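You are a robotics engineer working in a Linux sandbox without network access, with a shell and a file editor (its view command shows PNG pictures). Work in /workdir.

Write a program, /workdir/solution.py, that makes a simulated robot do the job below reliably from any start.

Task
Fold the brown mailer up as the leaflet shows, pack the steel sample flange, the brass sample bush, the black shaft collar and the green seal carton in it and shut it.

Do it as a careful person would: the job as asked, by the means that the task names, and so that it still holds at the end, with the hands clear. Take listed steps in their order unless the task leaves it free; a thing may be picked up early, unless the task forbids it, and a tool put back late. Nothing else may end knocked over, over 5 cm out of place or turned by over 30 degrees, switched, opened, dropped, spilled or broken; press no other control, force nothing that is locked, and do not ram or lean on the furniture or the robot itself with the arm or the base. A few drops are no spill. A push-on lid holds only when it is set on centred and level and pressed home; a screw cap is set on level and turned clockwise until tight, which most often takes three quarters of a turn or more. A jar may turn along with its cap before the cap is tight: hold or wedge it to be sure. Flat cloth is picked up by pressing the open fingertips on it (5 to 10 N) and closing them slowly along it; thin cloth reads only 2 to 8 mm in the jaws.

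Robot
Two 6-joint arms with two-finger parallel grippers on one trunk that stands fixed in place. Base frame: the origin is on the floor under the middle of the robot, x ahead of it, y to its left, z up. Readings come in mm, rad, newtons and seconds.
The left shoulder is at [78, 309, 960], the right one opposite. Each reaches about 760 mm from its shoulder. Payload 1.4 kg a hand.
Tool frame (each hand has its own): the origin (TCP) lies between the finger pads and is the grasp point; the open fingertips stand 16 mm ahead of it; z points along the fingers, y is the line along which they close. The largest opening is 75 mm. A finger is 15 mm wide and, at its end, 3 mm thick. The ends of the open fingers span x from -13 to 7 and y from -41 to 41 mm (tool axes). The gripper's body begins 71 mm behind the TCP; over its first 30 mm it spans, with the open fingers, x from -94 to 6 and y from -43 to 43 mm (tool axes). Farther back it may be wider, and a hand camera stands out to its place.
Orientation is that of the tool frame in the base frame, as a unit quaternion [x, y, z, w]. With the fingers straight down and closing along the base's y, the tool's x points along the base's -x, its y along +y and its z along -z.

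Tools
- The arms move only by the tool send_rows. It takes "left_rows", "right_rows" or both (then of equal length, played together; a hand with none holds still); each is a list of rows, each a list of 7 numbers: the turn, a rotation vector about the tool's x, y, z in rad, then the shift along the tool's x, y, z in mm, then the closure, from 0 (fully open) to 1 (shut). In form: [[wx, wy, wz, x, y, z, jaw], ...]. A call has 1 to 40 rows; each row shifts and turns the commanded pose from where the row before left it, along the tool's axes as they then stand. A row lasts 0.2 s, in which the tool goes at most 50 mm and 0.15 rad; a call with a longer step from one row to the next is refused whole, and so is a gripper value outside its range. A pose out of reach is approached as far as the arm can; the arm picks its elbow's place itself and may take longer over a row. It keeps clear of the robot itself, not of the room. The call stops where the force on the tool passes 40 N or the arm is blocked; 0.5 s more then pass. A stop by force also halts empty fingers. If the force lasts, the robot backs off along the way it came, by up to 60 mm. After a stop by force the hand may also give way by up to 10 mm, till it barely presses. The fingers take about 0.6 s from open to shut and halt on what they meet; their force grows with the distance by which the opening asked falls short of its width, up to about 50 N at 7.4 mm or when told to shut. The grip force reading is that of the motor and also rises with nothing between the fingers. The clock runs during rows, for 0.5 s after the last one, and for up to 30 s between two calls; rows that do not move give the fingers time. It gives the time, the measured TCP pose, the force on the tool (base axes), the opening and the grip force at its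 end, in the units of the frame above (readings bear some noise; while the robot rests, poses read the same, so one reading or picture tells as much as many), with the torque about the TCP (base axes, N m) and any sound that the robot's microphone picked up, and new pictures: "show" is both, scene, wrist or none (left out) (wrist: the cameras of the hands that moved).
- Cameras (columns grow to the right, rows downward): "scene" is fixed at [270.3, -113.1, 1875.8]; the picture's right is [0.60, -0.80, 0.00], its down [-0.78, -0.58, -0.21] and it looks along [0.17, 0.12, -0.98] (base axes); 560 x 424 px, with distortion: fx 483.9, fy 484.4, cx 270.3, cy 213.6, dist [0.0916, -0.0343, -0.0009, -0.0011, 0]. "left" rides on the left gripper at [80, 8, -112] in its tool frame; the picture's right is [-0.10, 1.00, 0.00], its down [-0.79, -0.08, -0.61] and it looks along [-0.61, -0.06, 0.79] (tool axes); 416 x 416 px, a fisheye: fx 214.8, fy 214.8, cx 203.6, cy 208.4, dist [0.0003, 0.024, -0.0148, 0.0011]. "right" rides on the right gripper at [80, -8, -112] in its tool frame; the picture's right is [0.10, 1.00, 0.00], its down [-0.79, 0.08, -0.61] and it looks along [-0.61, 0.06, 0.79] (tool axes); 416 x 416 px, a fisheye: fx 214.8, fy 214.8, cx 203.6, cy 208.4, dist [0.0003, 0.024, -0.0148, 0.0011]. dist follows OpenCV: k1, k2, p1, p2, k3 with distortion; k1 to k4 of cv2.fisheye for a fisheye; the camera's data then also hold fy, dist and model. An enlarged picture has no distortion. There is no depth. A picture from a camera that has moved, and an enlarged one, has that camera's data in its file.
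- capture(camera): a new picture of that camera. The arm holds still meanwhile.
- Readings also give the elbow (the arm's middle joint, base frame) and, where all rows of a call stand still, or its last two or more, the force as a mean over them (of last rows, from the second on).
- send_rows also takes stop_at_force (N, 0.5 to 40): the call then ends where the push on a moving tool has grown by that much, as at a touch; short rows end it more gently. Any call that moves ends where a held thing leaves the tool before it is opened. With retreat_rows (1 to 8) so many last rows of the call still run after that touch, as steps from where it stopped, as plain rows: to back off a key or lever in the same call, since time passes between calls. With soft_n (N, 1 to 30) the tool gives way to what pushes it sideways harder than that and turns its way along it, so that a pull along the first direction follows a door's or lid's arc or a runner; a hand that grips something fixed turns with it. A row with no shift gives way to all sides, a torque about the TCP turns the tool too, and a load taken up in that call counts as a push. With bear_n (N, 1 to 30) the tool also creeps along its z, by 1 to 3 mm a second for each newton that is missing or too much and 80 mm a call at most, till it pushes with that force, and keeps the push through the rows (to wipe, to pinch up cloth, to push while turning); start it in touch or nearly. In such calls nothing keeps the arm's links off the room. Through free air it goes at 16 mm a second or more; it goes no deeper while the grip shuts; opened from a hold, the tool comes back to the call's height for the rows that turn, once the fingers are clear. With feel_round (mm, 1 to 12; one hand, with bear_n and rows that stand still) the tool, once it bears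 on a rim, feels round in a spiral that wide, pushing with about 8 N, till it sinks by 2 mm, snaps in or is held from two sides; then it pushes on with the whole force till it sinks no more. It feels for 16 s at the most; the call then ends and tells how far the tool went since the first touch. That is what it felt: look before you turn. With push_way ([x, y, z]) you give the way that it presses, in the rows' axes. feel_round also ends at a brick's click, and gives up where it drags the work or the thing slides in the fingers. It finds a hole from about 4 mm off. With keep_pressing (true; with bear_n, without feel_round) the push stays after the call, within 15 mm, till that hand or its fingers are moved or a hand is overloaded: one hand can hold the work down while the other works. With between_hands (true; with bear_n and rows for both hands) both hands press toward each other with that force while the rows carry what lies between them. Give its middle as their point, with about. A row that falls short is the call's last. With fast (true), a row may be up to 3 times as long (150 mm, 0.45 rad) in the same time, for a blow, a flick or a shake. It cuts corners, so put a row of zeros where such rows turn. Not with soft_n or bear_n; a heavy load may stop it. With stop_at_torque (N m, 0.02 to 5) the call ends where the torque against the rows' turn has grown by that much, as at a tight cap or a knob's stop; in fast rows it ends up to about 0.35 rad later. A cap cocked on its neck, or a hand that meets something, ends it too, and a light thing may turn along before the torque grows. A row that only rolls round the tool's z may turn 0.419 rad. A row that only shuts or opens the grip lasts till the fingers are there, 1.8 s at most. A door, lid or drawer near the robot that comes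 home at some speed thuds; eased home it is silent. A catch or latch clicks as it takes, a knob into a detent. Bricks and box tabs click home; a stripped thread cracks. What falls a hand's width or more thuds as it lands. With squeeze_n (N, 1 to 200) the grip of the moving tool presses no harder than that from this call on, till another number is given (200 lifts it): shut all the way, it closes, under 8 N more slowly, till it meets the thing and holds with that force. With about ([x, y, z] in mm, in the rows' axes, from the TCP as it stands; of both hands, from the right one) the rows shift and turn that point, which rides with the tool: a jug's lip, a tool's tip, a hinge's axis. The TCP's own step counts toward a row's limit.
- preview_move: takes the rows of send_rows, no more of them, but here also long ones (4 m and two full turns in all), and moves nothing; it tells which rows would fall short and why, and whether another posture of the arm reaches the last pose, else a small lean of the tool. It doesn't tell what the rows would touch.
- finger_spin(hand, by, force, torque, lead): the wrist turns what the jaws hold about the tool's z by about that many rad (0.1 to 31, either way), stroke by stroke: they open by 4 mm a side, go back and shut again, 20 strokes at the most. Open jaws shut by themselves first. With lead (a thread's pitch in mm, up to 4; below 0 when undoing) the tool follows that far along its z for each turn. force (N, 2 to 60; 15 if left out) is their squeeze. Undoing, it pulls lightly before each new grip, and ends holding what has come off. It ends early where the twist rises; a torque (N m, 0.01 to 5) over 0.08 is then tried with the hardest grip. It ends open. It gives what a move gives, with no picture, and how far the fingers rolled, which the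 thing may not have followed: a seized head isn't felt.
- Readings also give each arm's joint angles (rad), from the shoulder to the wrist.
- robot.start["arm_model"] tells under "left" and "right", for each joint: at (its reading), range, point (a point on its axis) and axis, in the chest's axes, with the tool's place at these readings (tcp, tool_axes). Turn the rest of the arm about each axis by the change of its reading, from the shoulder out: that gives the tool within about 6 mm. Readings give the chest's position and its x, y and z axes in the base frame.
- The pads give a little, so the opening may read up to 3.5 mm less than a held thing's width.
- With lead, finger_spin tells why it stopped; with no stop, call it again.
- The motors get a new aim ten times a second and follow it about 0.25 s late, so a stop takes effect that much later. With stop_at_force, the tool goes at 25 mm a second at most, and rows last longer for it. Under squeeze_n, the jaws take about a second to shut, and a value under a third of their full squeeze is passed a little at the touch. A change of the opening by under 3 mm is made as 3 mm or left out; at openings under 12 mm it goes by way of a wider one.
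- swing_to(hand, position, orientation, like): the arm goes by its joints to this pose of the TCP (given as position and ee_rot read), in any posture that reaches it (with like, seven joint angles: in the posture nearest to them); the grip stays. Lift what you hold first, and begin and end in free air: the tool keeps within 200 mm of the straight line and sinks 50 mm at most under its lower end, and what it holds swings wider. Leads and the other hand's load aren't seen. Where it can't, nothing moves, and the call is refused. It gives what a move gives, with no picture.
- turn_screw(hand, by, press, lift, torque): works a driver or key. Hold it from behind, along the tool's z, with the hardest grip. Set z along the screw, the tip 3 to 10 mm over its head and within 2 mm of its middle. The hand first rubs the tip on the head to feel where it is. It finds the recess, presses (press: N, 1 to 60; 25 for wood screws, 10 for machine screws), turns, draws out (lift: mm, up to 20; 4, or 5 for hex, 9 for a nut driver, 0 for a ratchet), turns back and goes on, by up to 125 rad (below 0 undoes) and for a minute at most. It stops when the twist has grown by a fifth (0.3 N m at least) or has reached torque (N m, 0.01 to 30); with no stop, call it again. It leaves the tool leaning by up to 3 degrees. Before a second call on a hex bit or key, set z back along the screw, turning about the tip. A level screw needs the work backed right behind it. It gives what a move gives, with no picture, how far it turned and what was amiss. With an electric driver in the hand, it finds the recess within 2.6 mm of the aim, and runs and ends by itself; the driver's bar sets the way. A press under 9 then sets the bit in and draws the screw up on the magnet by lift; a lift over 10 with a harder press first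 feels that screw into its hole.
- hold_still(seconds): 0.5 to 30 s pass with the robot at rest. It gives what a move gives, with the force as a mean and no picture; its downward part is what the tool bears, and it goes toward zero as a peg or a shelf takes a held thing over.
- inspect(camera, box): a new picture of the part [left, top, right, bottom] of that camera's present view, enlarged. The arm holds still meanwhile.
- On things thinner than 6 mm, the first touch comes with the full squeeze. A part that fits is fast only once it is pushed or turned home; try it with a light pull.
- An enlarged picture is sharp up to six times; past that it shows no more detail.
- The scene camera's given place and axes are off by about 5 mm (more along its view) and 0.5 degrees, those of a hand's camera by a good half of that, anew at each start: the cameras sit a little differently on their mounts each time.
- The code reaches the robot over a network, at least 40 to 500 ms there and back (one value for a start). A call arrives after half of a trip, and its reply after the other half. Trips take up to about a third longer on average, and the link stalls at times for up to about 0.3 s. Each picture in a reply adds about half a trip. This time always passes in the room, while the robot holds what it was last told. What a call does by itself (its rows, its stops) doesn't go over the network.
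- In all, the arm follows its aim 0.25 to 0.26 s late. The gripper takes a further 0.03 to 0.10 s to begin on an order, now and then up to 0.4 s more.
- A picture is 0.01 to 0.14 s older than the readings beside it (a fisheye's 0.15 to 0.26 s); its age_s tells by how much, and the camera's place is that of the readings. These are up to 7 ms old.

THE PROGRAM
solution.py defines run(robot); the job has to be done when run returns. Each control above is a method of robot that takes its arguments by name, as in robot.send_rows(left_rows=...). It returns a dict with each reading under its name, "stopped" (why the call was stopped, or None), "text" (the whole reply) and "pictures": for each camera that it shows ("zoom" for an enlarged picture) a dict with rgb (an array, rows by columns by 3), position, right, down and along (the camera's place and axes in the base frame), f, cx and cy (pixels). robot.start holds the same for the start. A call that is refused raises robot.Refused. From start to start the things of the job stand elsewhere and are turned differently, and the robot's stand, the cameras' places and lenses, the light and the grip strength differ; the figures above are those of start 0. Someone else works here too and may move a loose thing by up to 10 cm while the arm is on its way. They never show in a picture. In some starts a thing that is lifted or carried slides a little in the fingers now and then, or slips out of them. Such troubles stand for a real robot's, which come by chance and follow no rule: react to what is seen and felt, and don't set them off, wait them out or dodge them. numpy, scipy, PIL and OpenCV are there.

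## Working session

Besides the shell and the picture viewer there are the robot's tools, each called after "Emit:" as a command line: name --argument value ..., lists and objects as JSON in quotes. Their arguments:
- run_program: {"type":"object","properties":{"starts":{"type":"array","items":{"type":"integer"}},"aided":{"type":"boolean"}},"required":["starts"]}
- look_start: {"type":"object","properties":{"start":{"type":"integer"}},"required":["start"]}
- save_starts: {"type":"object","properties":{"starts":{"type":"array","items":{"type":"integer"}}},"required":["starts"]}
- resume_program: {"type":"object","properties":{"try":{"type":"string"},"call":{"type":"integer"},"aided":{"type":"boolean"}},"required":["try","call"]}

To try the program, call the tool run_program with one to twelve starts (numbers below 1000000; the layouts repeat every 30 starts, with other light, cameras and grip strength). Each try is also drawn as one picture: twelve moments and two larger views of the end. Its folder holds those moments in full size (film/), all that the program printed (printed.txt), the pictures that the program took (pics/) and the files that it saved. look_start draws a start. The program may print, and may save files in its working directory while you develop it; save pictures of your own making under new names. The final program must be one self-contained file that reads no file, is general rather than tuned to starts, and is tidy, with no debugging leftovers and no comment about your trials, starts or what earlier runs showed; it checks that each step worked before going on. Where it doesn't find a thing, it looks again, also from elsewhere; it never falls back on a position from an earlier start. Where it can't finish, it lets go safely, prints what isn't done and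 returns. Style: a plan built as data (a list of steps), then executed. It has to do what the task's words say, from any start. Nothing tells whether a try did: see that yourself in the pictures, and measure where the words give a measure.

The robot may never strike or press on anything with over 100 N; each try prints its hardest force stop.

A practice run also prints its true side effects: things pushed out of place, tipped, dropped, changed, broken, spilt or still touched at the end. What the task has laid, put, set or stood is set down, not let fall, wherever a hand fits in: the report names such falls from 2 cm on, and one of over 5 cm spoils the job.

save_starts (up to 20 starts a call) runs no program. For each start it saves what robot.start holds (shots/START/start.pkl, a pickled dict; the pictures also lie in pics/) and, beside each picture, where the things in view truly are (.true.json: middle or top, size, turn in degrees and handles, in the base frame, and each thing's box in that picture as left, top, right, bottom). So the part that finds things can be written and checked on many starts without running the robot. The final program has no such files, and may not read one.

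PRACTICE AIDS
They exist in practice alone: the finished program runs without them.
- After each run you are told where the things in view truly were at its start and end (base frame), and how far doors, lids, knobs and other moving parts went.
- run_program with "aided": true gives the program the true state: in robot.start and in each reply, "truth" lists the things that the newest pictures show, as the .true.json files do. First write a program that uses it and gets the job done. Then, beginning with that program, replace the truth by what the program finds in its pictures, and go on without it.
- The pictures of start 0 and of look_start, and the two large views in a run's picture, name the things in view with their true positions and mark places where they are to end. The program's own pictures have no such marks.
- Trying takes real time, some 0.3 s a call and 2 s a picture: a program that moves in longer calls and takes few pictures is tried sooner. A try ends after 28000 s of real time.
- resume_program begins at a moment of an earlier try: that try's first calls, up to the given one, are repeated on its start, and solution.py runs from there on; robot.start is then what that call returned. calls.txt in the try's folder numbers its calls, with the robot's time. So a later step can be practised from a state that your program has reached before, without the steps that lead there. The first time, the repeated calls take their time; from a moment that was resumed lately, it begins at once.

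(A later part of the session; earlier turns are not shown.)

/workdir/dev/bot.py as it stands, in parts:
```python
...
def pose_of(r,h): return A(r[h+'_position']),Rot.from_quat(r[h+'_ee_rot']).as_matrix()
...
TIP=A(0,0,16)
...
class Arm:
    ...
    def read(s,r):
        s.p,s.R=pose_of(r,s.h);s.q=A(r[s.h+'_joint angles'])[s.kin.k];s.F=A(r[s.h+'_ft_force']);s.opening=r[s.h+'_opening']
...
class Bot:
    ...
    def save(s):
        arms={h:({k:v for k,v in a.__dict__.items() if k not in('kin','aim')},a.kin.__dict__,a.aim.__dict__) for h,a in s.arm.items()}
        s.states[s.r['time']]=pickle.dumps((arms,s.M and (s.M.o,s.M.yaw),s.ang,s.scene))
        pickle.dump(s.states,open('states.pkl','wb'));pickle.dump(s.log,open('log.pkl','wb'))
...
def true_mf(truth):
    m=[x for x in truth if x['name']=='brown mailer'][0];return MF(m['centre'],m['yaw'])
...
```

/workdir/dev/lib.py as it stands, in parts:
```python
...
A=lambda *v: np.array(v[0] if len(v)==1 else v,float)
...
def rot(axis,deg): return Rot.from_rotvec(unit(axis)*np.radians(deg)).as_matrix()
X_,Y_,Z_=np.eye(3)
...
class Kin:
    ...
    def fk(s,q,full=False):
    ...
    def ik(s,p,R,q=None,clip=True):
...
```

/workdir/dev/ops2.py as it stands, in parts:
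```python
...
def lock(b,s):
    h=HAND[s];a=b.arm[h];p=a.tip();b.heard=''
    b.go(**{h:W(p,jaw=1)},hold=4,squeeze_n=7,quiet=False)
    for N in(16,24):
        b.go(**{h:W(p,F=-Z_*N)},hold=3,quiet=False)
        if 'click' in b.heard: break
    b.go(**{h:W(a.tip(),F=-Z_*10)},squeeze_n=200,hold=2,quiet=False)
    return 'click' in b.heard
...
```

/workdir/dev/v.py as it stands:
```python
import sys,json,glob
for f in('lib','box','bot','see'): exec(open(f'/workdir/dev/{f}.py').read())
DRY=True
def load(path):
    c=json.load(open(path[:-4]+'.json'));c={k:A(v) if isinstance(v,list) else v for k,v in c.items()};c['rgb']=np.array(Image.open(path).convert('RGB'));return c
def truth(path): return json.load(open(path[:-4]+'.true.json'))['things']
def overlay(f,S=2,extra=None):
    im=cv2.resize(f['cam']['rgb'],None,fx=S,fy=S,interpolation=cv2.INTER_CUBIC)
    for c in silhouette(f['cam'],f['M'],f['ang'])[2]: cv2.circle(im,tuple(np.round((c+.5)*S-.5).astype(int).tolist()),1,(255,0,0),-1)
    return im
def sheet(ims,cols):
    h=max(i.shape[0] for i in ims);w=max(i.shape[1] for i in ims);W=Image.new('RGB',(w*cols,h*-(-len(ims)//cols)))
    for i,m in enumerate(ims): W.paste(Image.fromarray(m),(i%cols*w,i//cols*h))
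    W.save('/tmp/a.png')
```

```bash
cd /workdir && cat > /tmp/t.py <<'E'
exec(open('/workdir/dev/v.py').read())
np.set_printoptions(precision=2)
def skew(v): return A([0,-v[2],v[1]],[v[2],0,-v[0]],[-v[1],v[0],0])
def grav(K,q):
    p,R,J,P=K.fk(q,True);Wx=J[3:].T
    ms=[(1,(P[1]+P[2])/2,1.0),(2,(P[2]+P[3])/2,1.0),(3,(P[3]+P[4])/2,.4),(5,p+R@A(-30,0,-100),.9)]
    return A([sum(Wx[i]@np.cross(c-P[i],-Z_*9.8*m)/1000 for j,c,m in ms if j>=i) for i in range(6)])
def pose_err(K,q,x,way,use,cam):
    dq=x[:6].copy()
    if 'g' in use: dq+=x[12:18]*grav(K,q)
    if 'b' in use: dq+=x[18:24]*way
    if 's' in use: dq+=x[24:30]*(q-A(0,.6,1.6,.7,1.5,0))
    p,R=K.fk(q);p2,R2=K.fk(q+np.radians(dq));c=R.T@(cam-p)
    Rm=Rot.from_rotvec(np.radians(x[9:12])).as_matrix();cp=p2+R2@(c+x[6:9]);Re=R2@Rm@R.T
    if 'B' in use:
        Rb=Rot.from_rotvec(np.radians(x[33:36])).as_matrix();o=K.pt[0];cp=o+Rb@(cp-o)+x[30:33];Re=Rb@Re
    return cp,Re
from scipy.optimize import least_squares
for s in(19,18,5):
  data,tr,am,ch=pickle.load(open(f'/workdir/runs/043_start{s}/cal.pkl','rb'));F=pickle.load(open(f'/tmp/F{s}.pkl','rb'));M=true_mf(tr)
  for h in('left','right'):
    K=Kin(am[h],A(ch));D=[(d,f) for d,f in zip(data,F) if d[0]==h and f['n']>110]
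    for use in('','g','b','s','B','gb','gB'):
        sd=np.r_[[8]*6,[2]*3,[.25]*3,[.5,.5,.5,2,2,2],[1]*6,[2]*6,[5]*3,[1]*3,.4,.4,.3]
        def res(x,prior=True):
            o=[];Rz=rot(Z_,x[38])
            for (_,c,r,way,qd,cmd),f in D:
                q=A(r[h+'_joint angles'])[K.k];p,R=pose_of(r,h);pk,Rk=K.fk(q);cp,Re=pose_err(K,q,x,way,use,c['position']+pk-p);cp=cp+p-pk
                Rf=Rz@Rot.from_rotvec(np.radians(f['x'][3:6])).as_matrix();cf=M.o+Rz@(f['cam']['position']-M.o)+A(x[36],x[37],0);v=p+R@TIP-c['position']
                o.append(np.r_[cp+Re@v-cf-Rf@v,np.degrees(Rot.from_matrix(Re@Rf.T).as_rotvec())*3])
            return np.r_[np.ravel(o),x/sd*.7] if prior else np.array(o)
        x=least_squares(res,np.zeros(39),loss='soft_l1',max_nfev=8).x;o=res(x,False)
        print(s,h[0],len(D),'%-3s'%use,'tip',o[:,:3].std(0),'rot',o[:,3:].std(0)/3,'dq',x[:6].round(1),'cam',x[6:9].round(1),*(['g',x[12:18]] if use=='g' else ['b',x[18:24]] if use=='b' else []))
E
python3 /tmp/t.py
```

```text
19 l 21     tip [0.74 0.95 1.07] rot [0.17 0.12 0.2 ] dq [ 0.6 -0.6  1.5 -3.2  0.6  0.9] cam [-3.5 -1.6  1.4]
19 l 21 g   tip [0.6  1.09 0.75] rot [0.18 0.11 0.2 ] dq [ 0.7 -2.2  1.5 -3.4  0.7  1.1] cam [-3.  -1.8  2.2] g [-0.    0.12  0.15  0.28  0.92 -0.51]
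19 l 21 b   tip [0.61 0.67 0.87] rot [0.14 0.08 0.13] dq [ 0.4 -0.3  1.3 -3.3  0.6  0.8] cam [-2.9 -1.6  0.4] b [-0.14 -0.08 -0.15 -0.09 -0.09 -0.06]
19 l 21 s   tip [0.87 1.21 0.93] rot [0.28 0.16 0.34] dq [ 0.8 -0.6  1.7 -3.2  0.8  1.1] cam [-1.3 -0.8  0.4]
19 l 21 B   tip [0.68 0.87 0.61] rot [0.18 0.14 0.17] dq [ 0.4  0.3  1.1 -3.2  0.2  1.1] cam [-3.6 -1.3  1.4]
19 l 21 gb  tip [0.52 0.85 0.72] rot [0.16 0.11 0.14] dq [ 0.7 -1.5  1.3 -3.5  0.7  1.1] cam [-2.7 -1.3  0.5]
19 l 21 gB  tip [0.82 1.19 0.71] rot [0.2  0.12 0.18] dq [ 0.4 -0.6  0.6 -3.3  0.4  1.2] cam [-1.8 -0.8  0.5]
19 r 20     tip [3.18 3.25 2.31] rot [0.44 0.16 0.17] dq [-0.8  2.6 -2.9  7.3  2.7  2.3] cam [-0.1  0.3  1.5]
19 r 20 g   tip [2.47 5.55 3.12] rot [0.83 1.09 0.38] dq [-1.3  0.2  0.   1.6  1.5  0. ] cam [-0.2 -0.  -0.1] g [-0.    0.05  0.27  0.45  0.1  -0.04]
19 r 20 b   tip [2.72 3.13 1.63] rot [0.96 0.51 0.52] dq [-1.   2.1 -2.   5.4  2.4  1.6] cam [-1.4  0.3  0.1] b [-0.27 -0.24 -0.11 -0.29  0.01  0.05]
19 r 20 s   tip [0.9  1.35 1.2 ] rot [0.36 0.29 0.76] dq [ 0.6  4.  -4.5  8.   2.4  1.5] cam [-0.5  0.1 -0.2]
19 r 20 B   tip [2.47 2.61 2.48] rot [0.4  0.37 0.2 ] dq [-0.4  3.8 -2.1  7.   3.   2.4] cam [-0.5  0.5  0.8]
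19 r 20 gb  tip [2.98 5.3  3.93] rot [0.75 1.39 0.36] dq [-1.2  0.   0.1  0.6  0.6 -0. ] cam [-0.  -0.1 -0.1]
19 r 20 gB  tip [3.42 7.22 4.44] rot [0.86 1.39 0.4 ] dq [-0.7  0.   0.1  0.3  0.5 -0.1] cam [-0.  -0.1 -0. ]
18 l 21     tip [1.4  1.71 1.78] rot [0.42 0.31 0.18] dq [-3.5  0.4  0.6  5.5 -1.8  0.3] cam [-2.   0.5  6.2]
18 l 21 g   tip [2.51 3.99 5.56] rot [0.93 0.28 0.44] dq [-2.3  0.6  0.   1.3 -0.2 -0.4] cam [-0.1  0.4  0. ] g [-0.    0.05  0.32  0.37 -0.19 -0.02]
18 l 21 b   tip [2.25 2.34 1.84] rot [0.51 0.41 0.22] dq [-2.7  2.2 -1.1  4.9 -1.8  0.4] cam [-1.6  0.2  0.3] b [-0.22 -0.11  0.45  0.34  0.12 -0.12]
18 l 21 s   tip [0.91 1.29 0.85] rot [0.52 0.33 0.46] dq [-1.5  2.7 -2.4  5.8 -1.8 -0.6] cam [-1.3  0.2  2.6]
18 l 21 B   tip [1.74 2.24 2.59] rot [0.45 0.36 0.21] dq [-1.6  1.7 -0.7  5.4 -1.6  0.3] cam [-1.5 -0.2  2.1]
18 l 21 gb  tip [2.4  3.53 4.88] rot [0.93 0.5  0.52] dq [-2.1  0.4  0.   1.1 -0.  -0.4] cam [-0.1  0.3 -0. ]
18 l 21 gB  tip [2.74 3.35 1.97] rot [0.9  0.48 0.34] dq [-1.5  1.6 -0.2  4.2 -1.4  0.4] cam [-0.9  0.3  0.2]
18 r 22     tip [1.48 1.1  0.8 ] rot [0.3  0.22 0.23] dq [-0.4 -0.2  0.7  1.4  0.5  0.3] cam [-5.2  2.3  4.7]
18 r 22 g   tip [3.32 3.15 2.36] rot [0.35 0.36 0.22] dq [-0.4  0.2 -0.   0.5  0.5  0.1] cam [-0.2  0.   0. ] g [-0.    0.11 -0.07  0.17 -0.04 -0.01]
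18 r 22 b   tip [1.17 0.79 0.73] rot [0.27 0.17 0.11] dq [-0.5  0.3 -0.1  1.8  0.5  0.2] cam [-5.2  2.1  4.5] b [-0.2  -0.04 -0.03 -0.23  0.02 -0.  ]
18 r 22 s   tip [0.94 0.92 0.97] rot [0.3  0.18 0.22] dq [-0.1  1.  -0.9  2.   0.6  0.4] cam [-5.3  1.5  3.2]
18 r 22 B   tip [1.19 0.96 0.62] rot [0.26 0.17 0.2 ] dq [-0.5  1.   0.7  1.3  0.2  0.5] cam [-4.7  1.5  3.2]
18 r 22 gb  tip [3.17 2.34 2.37] rot [0.37 0.33 0.12] dq [-0.4  0.2 -0.   0.5  0.4  0.1] cam [-0.2  0.  -0. ]
18 r 22 gB  tip [3.2  3.08 2.26] rot [0.36 0.37 0.21] dq [-0.2  0.2 -0.   0.5  0.3  0.1] cam [-0.2  0.   0. ]
5 l 22     tip [1.99 1.98 2.22] rot [0.2  0.22 0.16] dq [-1.8  1.6 -1.4  3.7 -1.2  2.2] cam [-2.1 -0.3  0. ]
5 l 22 g   tip [1.1  0.99 0.94] rot [0.18 0.44 0.14] dq [-2.   1.4 -1.4  4.2 -1.6  3.5] cam [-3.2  0.5  1.7] g [-0.   -0.04  0.07  1.19 -0.15  0.46]
5 l 22 b   tip [1.14 1.66 1.53] rot [0.21 0.26 0.1 ] dq [-1.9  1.8 -1.7  3.7 -1.3  2.2] cam [-2.2 -0.3  0. ] b [-0.2  -0.1   0.26  0.04  0.01 -0.09]
5 l 22 s   tip [1.08 0.89 0.79] rot [0.34 0.32 0.28] dq [-1.1  2.  -1.9  4.  -1.5  3.8] cam [-3.2  0.8 -0.6]
5 l 22 B   tip [1.55 1.99 1.97] rot [0.24 0.22 0.17] dq [-1.   0.9 -1.   3.6 -1.   2.2] cam [-2.  -0.4 -0. ]
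5 l 22 gb  tip [1.98 3.03 3.05] rot [0.65 0.6  0.48] dq [-1.4  0.2  0.   0.4 -0.1  0.7] cam [-0.1  0.1  0. ]
5 l 22 gB  tip [0.81 1.09 0.63] rot [0.22 0.27 0.15] dq [-1.2  2.  -1.7  3.3 -1.4  2.8] cam [-3.2 -0.4  0.7]
5 r 20     tip [1.81 1.4  1.12] rot [0.3  0.2  0.22] dq [ 1.5 -1.4  2.8 -6.1  0.3 -1.8] cam [-1.7  0.2  1.6]
5 r 20 g   tip [2.29 3.05 3.06] rot [0.57 0.63 0.21] dq [ 0.9 -0.  -0.1 -0.4 -0.4 -0.2] cam [-0.   0.1  0.1] g [-0.    0.1  -0.36 -0.11 -0.03  0.01]
5 r 20 b   tip [1.02 1.17 1.73] rot [0.76 0.63 0.37] dq [ 1.4  0.   0.6 -3.6  0.3 -1.1] cam [0.1 0.2 0.4] b [-0.16 -0.04 -0.16 -0.03 -0.03 -0.29]
5 r 20 s   tip [0.99 0.86 0.84] rot [0.28 0.19 0.28] dq [ 1.1 -2.6  4.4 -6.7  0.5 -2.2] cam [-4.1  1.6  4. ]
5 r 20 B   tip [1.64 1.56 1.14] rot [0.32 0.19 0.21] dq [ 0.8 -0.2  2.  -5.6 -0.  -1.5] cam [-1.2  0.2  1.4]
5 r 20 gb  tip [2.03 3.12 3.11] rot [0.59 0.66 0.21] dq [ 0.9 -0.  -0.1 -0.3 -0.3 -0.2] cam [-0.   0.1  0.1]
5 r 20 gB  tip [2.44 3.02 3.14] rot [0.54 0.65 0.2 ] dq [ 0.6 -0.  -0.1 -0.4 -0.2 -0.1] cam [-0.   0.1  0.1]
```

```bash
cd /workdir && python3 - <<'E'
s=open('/tmp/t.py').read()
s=s.replace("for use in('','g','b','s','B','gb','gB'):","for use in('','g','b','s','gb','sb','gsb','gsbB'):")
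s=s.replace("        x=least_squares(res,np.zeros(39),loss='soft_l1',max_nfev=8).x;o=res(x,False)","""        x=np.zeros(39)
        for it in range(4):
            r=res(x)
            if it<3: J=np.stack([(res(x+.01*e)-r)/.01 for e in np.eye(39)],1)
            w=1/(1+(r/2.5)**2) if it else np.ones(len(r));w[-39:]=1
            x-=np.linalg.solve(J.T@(J*w[:,None]),J.T@(w*r))
        o=res(x,False)""")
s=s.replace("""'tip',o[:,:3].std(0),'rot',o[:,3:].std(0)/3,'dq',x[:6].round(1),'cam',x[6:9].round(1),*(['g',x[12:18]] if use=='g' else ['b',x[18:24]] if use=='b' else []))""","""'%.2f %.2f'%(np.sqrt((o[:,:3]**2).mean()),np.sqrt((o[:,3:]**2).mean())/3),*(['dq',x[:6].round(1),'cam',x[6:9].round(1),'g',x[12:18],'b',x[18:24],'s',x[24:30].round(1)] if use=='gsb' else []),end='\\n' if use=='gsbB' else ' | ')""")
s=s.replace("print(s,h[0],len(D),","print(*((s,h[0]) if not use else ()),").replace("[2]*3,[.25]*3","[3]*3,[.3]*3")
open('/tmp/t.py','w').write(s)
E
time python3 /tmp/t.py
```

```text
19 l     1.10 0.18 | g   0.85 0.18 | b   0.92 0.14 | s   0.83 0.18 | gb  0.72 0.15 | sb  0.67 0.15 | gsb 0.65 0.14 dq [ 0.4 -1.8  2.5 -3.7  0.7  1. ] cam [-2.8 -1.8  1.1] g [ 0.    0.07 -0.02  0.52  1.57 -0.43] b [-0.14 -0.03 -0.02 -0.03 -0.06 -0.06] s [ 0.5 -0.2 -0.6 -0.1  0.6  0.1] | gsbB 0.39 0.08
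19 r     3.59 0.27 | g   2.90 0.31 | b   2.89 0.29 | s   1.27 0.52 | gb  2.57 0.29 | sb  0.94 0.51 | gsb 0.93 0.48 dq [ 0.8  3.5 -5.9  8.3  2.6  1.3] cam [ 1.1 -0.  -1.2] g [ 0.    0.16  0.01  0.55 -0.71 -5.2 ] b [-0.14 -0.18 -0.09 -0.14 -0.07  0.07] s [-3.3 -2.7  0.2  0.2  0.4  0. ] | gsbB 0.47 0.14
18 l     2.73 0.33 | g   1.69 0.41 | b   1.73 0.32 | s   1.14 0.45 | gb  1.45 0.34 | sb  1.09 0.39 | gsb 0.99 0.38 dq [-1.8  3.8 -6.   6.9 -1.8 -0.7] cam [-1.8  1.   4.6] g [ 0.   -0.08  0.6  -0.77 -1.08 -2.86] b [-0.12  0.08  0.5   0.56 -0.08 -0.28] s [-1.7 -0.7  0.5 -0.6 -0.2  0. ] | gsbB 0.75 0.27
18 r     1.46 0.26 | g   1.10 0.26 | b   1.07 0.21 | s   0.93 0.25 | gb  0.96 0.22 | sb  0.85 0.22 | gsb 0.79 0.22 dq [-0.3  2.3 -1.4  1.8  0.6  0.1] cam [-5.2  2.1  2.7] g [ 0.   -0.15  0.11  0.51 -0.65 -1.39] b [-0.14 -0.05 -0.01 -0.11  0.   -0.01] s [-0.9  0.5 -0.1  0.2  0.1  0. ] | gsbB 0.41 0.09
5 l     1.92 0.21 | g   1.31 0.28 | b   1.32 0.21 | s   0.95 0.29 | gb  1.04 0.26 | sb  0.79 0.27 | gsb 0.68 0.25 dq [-1.1  2.8 -4.4  4.  -1.3  3.2] cam [-3.2  1.1 -0.4] g [ 0.   -0.06  0.49 -0.18 -1.68 -1.53] b [-0.12 -0.05  0.02 -0.05 -0.02 -0.06] s [-1.5 -0.1  0.9  0.4 -1.1 -0.1] | gsbB 0.34 0.12
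5 r     1.40 0.21 | g   1.21 0.23 | b   1.21 0.20 | s   0.92 0.26 | gb  1.11 0.22 | sb  0.69 0.24 | gsb 0.54 0.22 dq [ 0.8  1.4  4.8 -7.   0.4 -2. ] cam [-3.3  1.8  3.4] g [ 0.   -0.47 -0.08  0.34  1.59  3.04] b [-0.16  0.   -0.03 -0.08 -0.06 -0.13] s [ 1.2  2.3 -1.5 -0.   0.9  0.1] | gsbB 0.39 0.12
real	1m20.414s
user	1m20.294s
sys	0m0.156s
```

```bash
cd /workdir && python3 - <<'E'
s=open('/tmp/t.py').read()
s=s.replace("for use in('','g','b','s','gb','sb','gsb','gsbB'):","for use in('T','B','Tb','Tgb','Bgb'):")
s=s.replace("    if 'B' in use:","    if 'T' in use: cp=cp+x[30:33]\n    if 'B' in use:").replace("[5]*3,[1]*3","[30]*3,[2]*3")
s=s.replace("if use=='gsb' else []","if use=='Tgb' else []").replace("'s',x[24:30].round(1)]","'T',x[30:33].round(1)]").replace("if use=='gsbB'","if use=='Bgb'").replace("if not use else","if use=='T' else")
open('/tmp/t.py','w').write(s)
E
time python3 /tmp/t.py
```

```text
19 l T   0.82 0.17 | B   0.71 0.16 | Tb  0.63 0.12 | Tgb 0.56 0.11 dq [-0.3 -0.7  0.3 -3.1  0.6  0.9] cam [-3.1 -1.8  1.3] g [ 0.    0.05  0.15  0.22  0.3  -0.96] b [-0.15 -0.04 -0.04 -0.03 -0.07 -0.06] T [-9.1 -4.5  0.1] | Bgb 0.39 0.08
19 r T   1.22 0.24 | B   1.13 0.17 | Tb  0.88 0.22 | Tgb 0.83 0.19 dq [ 1.2 -2.3  0.9  6.8  2.7  1.5] cam [ 2.  -1.2 -0.5] g [ 0.    0.13  0.2   0.39 -1.07 -0.09] b [-0.19 -0.19 -0.1  -0.07 -0.12  0.01] T [33.3 -1.4 -9.9] | Bgb 0.60 0.14
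18 l T   0.97 0.33 | B   0.92 0.30 | Tb  0.85 0.30 | Tgb 0.84 0.30 dq [-0.6 -0.6  0.1  6.5 -1.8 -0.5] cam [-1.5  1.1  3.5] g [ 0.    0.02  0.06  0.31 -0.32 -0.54] b [-0.14 -0.13 -0.02 -0.02 -0.08 -0.17] T [27.8  2.4 -8.5] | Bgb 0.77 0.27
18 r T   1.12 0.27 | B   0.89 0.22 | Tb  0.85 0.20 | Tgb 0.68 0.21 dq [-0.1 -2.   0.9  2.5  0.6  0.4] cam [-5.4  2.3  3.2] g [ 0.    0.14 -0.15  0.73 -0.37  0.64] b [-0.18 -0.02  0.   -0.07 -0.01  0.  ] T [ 8.7 -0.5 -7.1] | Bgb 0.48 0.09
5 l T   0.79 0.19 | B   0.72 0.19 | Tb  0.54 0.15 | Tgb 0.45 0.14 dq [-0.6 -1.1 -0.1  4.  -1.3  3.3] cam [-3.2  1.4 -0.9] g [ 0.    0.06  0.15  0.32  0.15 -0.18] b [-0.14 -0.07 -0.01 -0.07 -0.05 -0.07] T [16.3  1.6 -7.5] | Bgb 0.36 0.12
5 r T   0.86 0.20 | B   0.79 0.19 | Tb  0.52 0.17 | Tgb 0.52 0.17 dq [-0.2 -0.1  0.4 -5.6  0.4 -2.1] cam [-3.8  2.   4.7] g [ 0.   -0.02  0.11  0.02 -0.02  0.67] b [-0.17 -0.03 -0.1  -0.09 -0.08 -0.08] T [-19.8   2.9   2.1] | Bgb 0.43 0.11
real	0m50.532s
user	0m50.479s
sys	0m0.123s
```

```bash
cd /workdir; cat > /tmp/t2.py <<'E'
src=open('/tmp/t.py').read();exec(src[:src.index('def pose_err')])
np.set_printoptions(precision=1)
for s in(19,18,5):
  data,tr,am,ch=pickle.load(open(f'/workdir/runs/043_start{s}/cal.pkl','rb'))
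  for h in('left','right'):
    K=Kin(am[h],A(ch));D=[d for d in data if d[0]==h];E=[];Wy=[];G=[];T=[]
    for _,c,r,way,qd,cmd in D:
        q=K.ik(*pose_of(r,h),A(r[h+'_joint angles'])[K.k])[0];qc=K.ik(*cmd,qd)[0];E.append((q-qc)*1000);Wy.append(way);G.append(grav(K,q));T.append(K.fk(q)[0]-K.fk(qd)[0])
    E,Wy,G,T=map(np.array,(E,Wy,G,T));o=[]
    for i in range(6):
        X=np.c_[Wy[:,i]>0,Wy[:,i]<0].astype(float);c=np.linalg.lstsq(X,E[:,i],rcond=None)[0]
        X2=np.c_[X,X[:,0]*(G[:,i]-G[:,i].mean()),X[:,1]*(G[:,i]-G[:,i].mean())];c2=np.linalg.lstsq(X2,E[:,i],rcond=None)[0]
        o.append('%3.0f %3.0f (%.1f/%.1f)'%(*c,(E[:,i]-X@c).std(),(E[:,i]-X2@c2).std()))
    print(s,h[0],' | '.join(o),'tip',T.mean(0),T.std(0))
E
python3 /tmp/t2.py
```

```text
19 l  -1   5 (1.7/1.7) | -16  16 (3.1/2.5) |  -6  16 (4.3/4.3) | -17  10 (4.5/4.2) |  -8   9 (2.9/2.6) |  -9   7 (2.7/2.6) tip [-0.5 -0.6  0.7] [0.9 1.  1.1]
19 r  -5   4 (1.2/1.2) | -12  23 (1.7/1.7) |  -8   9 (4.0/3.9) | -10  11 (3.2/3.1) |  -8   8 (2.4/1.9) |  -6   7 (2.7/1.8) tip [-0.6 -0.3 -0.6] [1.1 0.8 1.6]
18 l  -4   4 (3.0/3.0) | -13  15 (3.5/3.4) |  -5   8 (6.5/6.4) | -12  10 (5.7/5.3) |  -9   6 (3.7/3.3) |  -5   9 (4.1/3.8) tip [-0.1 -0.5  0.9] [1.5 1.4 1.6]
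18 r  -4   5 (2.5/2.5) | -13  15 (3.4/3.2) |  -8  11 (5.8/5.3) | -10   9 (5.5/5.4) | -11  10 (2.2/2.2) |  -8   7 (3.4/3.4) tip [0.  0.2 1.2] [1.7 1.2 1.4]
5 l  -2   4 (1.2/1.2) | -12  19 (4.0/2.9) | -11  10 (5.1/4.1) | -11  13 (5.1/4.8) |  -8   8 (2.5/2.3) |  -5   6 (3.2/3.1) tip [ 0.1 -0.5  0.7] [1.3 1.  1.3]
5 r  -4   4 (1.0/1.0) | -14  15 (3.0/2.8) |  -4  12 (4.7/4.5) | -11   7 (6.5/6.2) | -10   8 (2.7/2.7) |  -8   9 (1.8/1.7) tip [-0.5 -0.1  0.7] [1.3 0.9 1.3]
```

```bash
cd /workdir
python3 - <<'E'
from PIL import Image
W=Image.new('RGB',(1680,848))
for i,s in enumerate([8,21,27,16,2,23]):
    W.paste(Image.open(f'/workdir/shots/{s}/pics/000_scene.png'),(i%3*560,i//3*424))
W.save('/tmp/a.png')
E
python3 - <<'E'
import pickle,numpy as np
np.set_printoptions(precision=2,suppress=True,linewidth=200)
s=pickle.load(open('/workdir/shots/3/start.pkl','rb'))
for h in('left','right'):
    m=s['arm_model'][h];print({k:np.array(v).tolist() for k,v in m.items()})
print([k for k in s]);print(s['left_joint angles'],s['left_ee_rot'])
print([ (i,np.round(pickle.load(open(f'/workdir/shots/{i}/start.pkl','rb'))['chest position']).tolist()) for i in range(0,30,4)])
E
```

```text
{'at': [0.3639, 0.36093, 0.0, 1.58022, 1.18997, 1.55788, 0.36111], 'range': [[-2.58309, 3.01942], [-1.53589, 2.05949], [0.0, 0.0], [0.03491, 3.05433], [-1.53589, 1.53589], [0.03491, 3.10669], [-2.05949, 2.05949]], 'point': [[60.0, 300.0, -40.9], [78.7, 292.9, 0.0], [78.7, 292.9, 0.0], [165.8, 259.7, 247.0], [399.5, 170.7, 214.3], [437.2, 156.4, 140.7], [400.5, 169.9, 105.0]], 'axis': [[0.0, 0.0, -1.0], [0.3558, 0.9345, 0.0], [0.0, 0.0, 0.0], [0.3558, 0.9345, 0.0], [0.3558, 0.9345, 0.0], [0.9345, -0.3558, 0.0106], [-0.0053, 0.0158, 0.9999]], 'slides': [False, False, False, False, False, False, False], 'tcp':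 [357.2, 167.9, -26.2], 'tool_axes': [[-1.0, 0.0028, -0.0054], [0.0028, 0.9999, -0.0158], [0.0053, -0.0158, -0.9999]]}
{'at': [0.5976, 0.37751, 0.0, 1.55771, 1.19782, 1.55823, 0.59516], 'range': [[-2.58309, 3.01942], [-1.53589, 2.05949], [0.0, 0.0], [0.03491, 3.05433], [-1.53589, 1.53589], [0.03491, 3.10669], [-2.05949, 2.05949]], 'point': [[60.0, -300.0, -40.9], [76.5, -288.7, 0.0], [76.5, -288.7, 0.0], [157.0, -234.0, 245.4], [363.9, -93.2, 214.1], [397.1, -70.6, 140.5], [364.4, -92.3, 104.9]], 'axis': [[0.0, 0.0, 1.0], [-0.5626, 0.8267, 0.0], [0.0, 0.0, 0.0], [-0.5626, 0.8267, 0.0], [-0.5626, 0.8267, 0.0], [-0.8267, -0.5626, -0.0085], [-0.0001, 0.0152, -0.9999]], 'slides': [False, False, False, False, False, False, False], 'tcp': [320.4, -90.4, -26.1], 'tool_axes': [[-1.0, -0.0025, 0.0], [-0.0025, 0.9999, 0.0152], [-0.0001, 0.0152, -0.9999]]}
['stopped', 'text', 'time', 'left_position', 'left_ee_rot', 'left_ft_force', 'left_moment', 'left_opening', 'left_grasp_force', 'left_joint angles', 'left_elbow', 'right_position', 'right_ee_rot', 'right_ft_force', 'right_moment', 'right_opening', 'right_grasp_force', 'right_joint angles', 'right_elbow', 'chest position', 'chest axes', 'pictures', 'arm_model']
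[0.363, 0.361, 0.0, 1.58, 1.19, 1.559, 0.361] [0.002, 1.0, -0.008, 0.003]
[(0, [0.0, 0.0, 960.0]), (4, [-0.0, -0.0, 960.0]), (8, [0.0, -0.0, 960.0]), (12, [-0.0, 0.0, 960.0]), (16, [0.0, -0.0, 960.0]), (20, [0.0, -0.0, 960.0]), (24, [0.0, -0.0, 960.0]), (28, [-0.0, 0.0, 960.0])]
```

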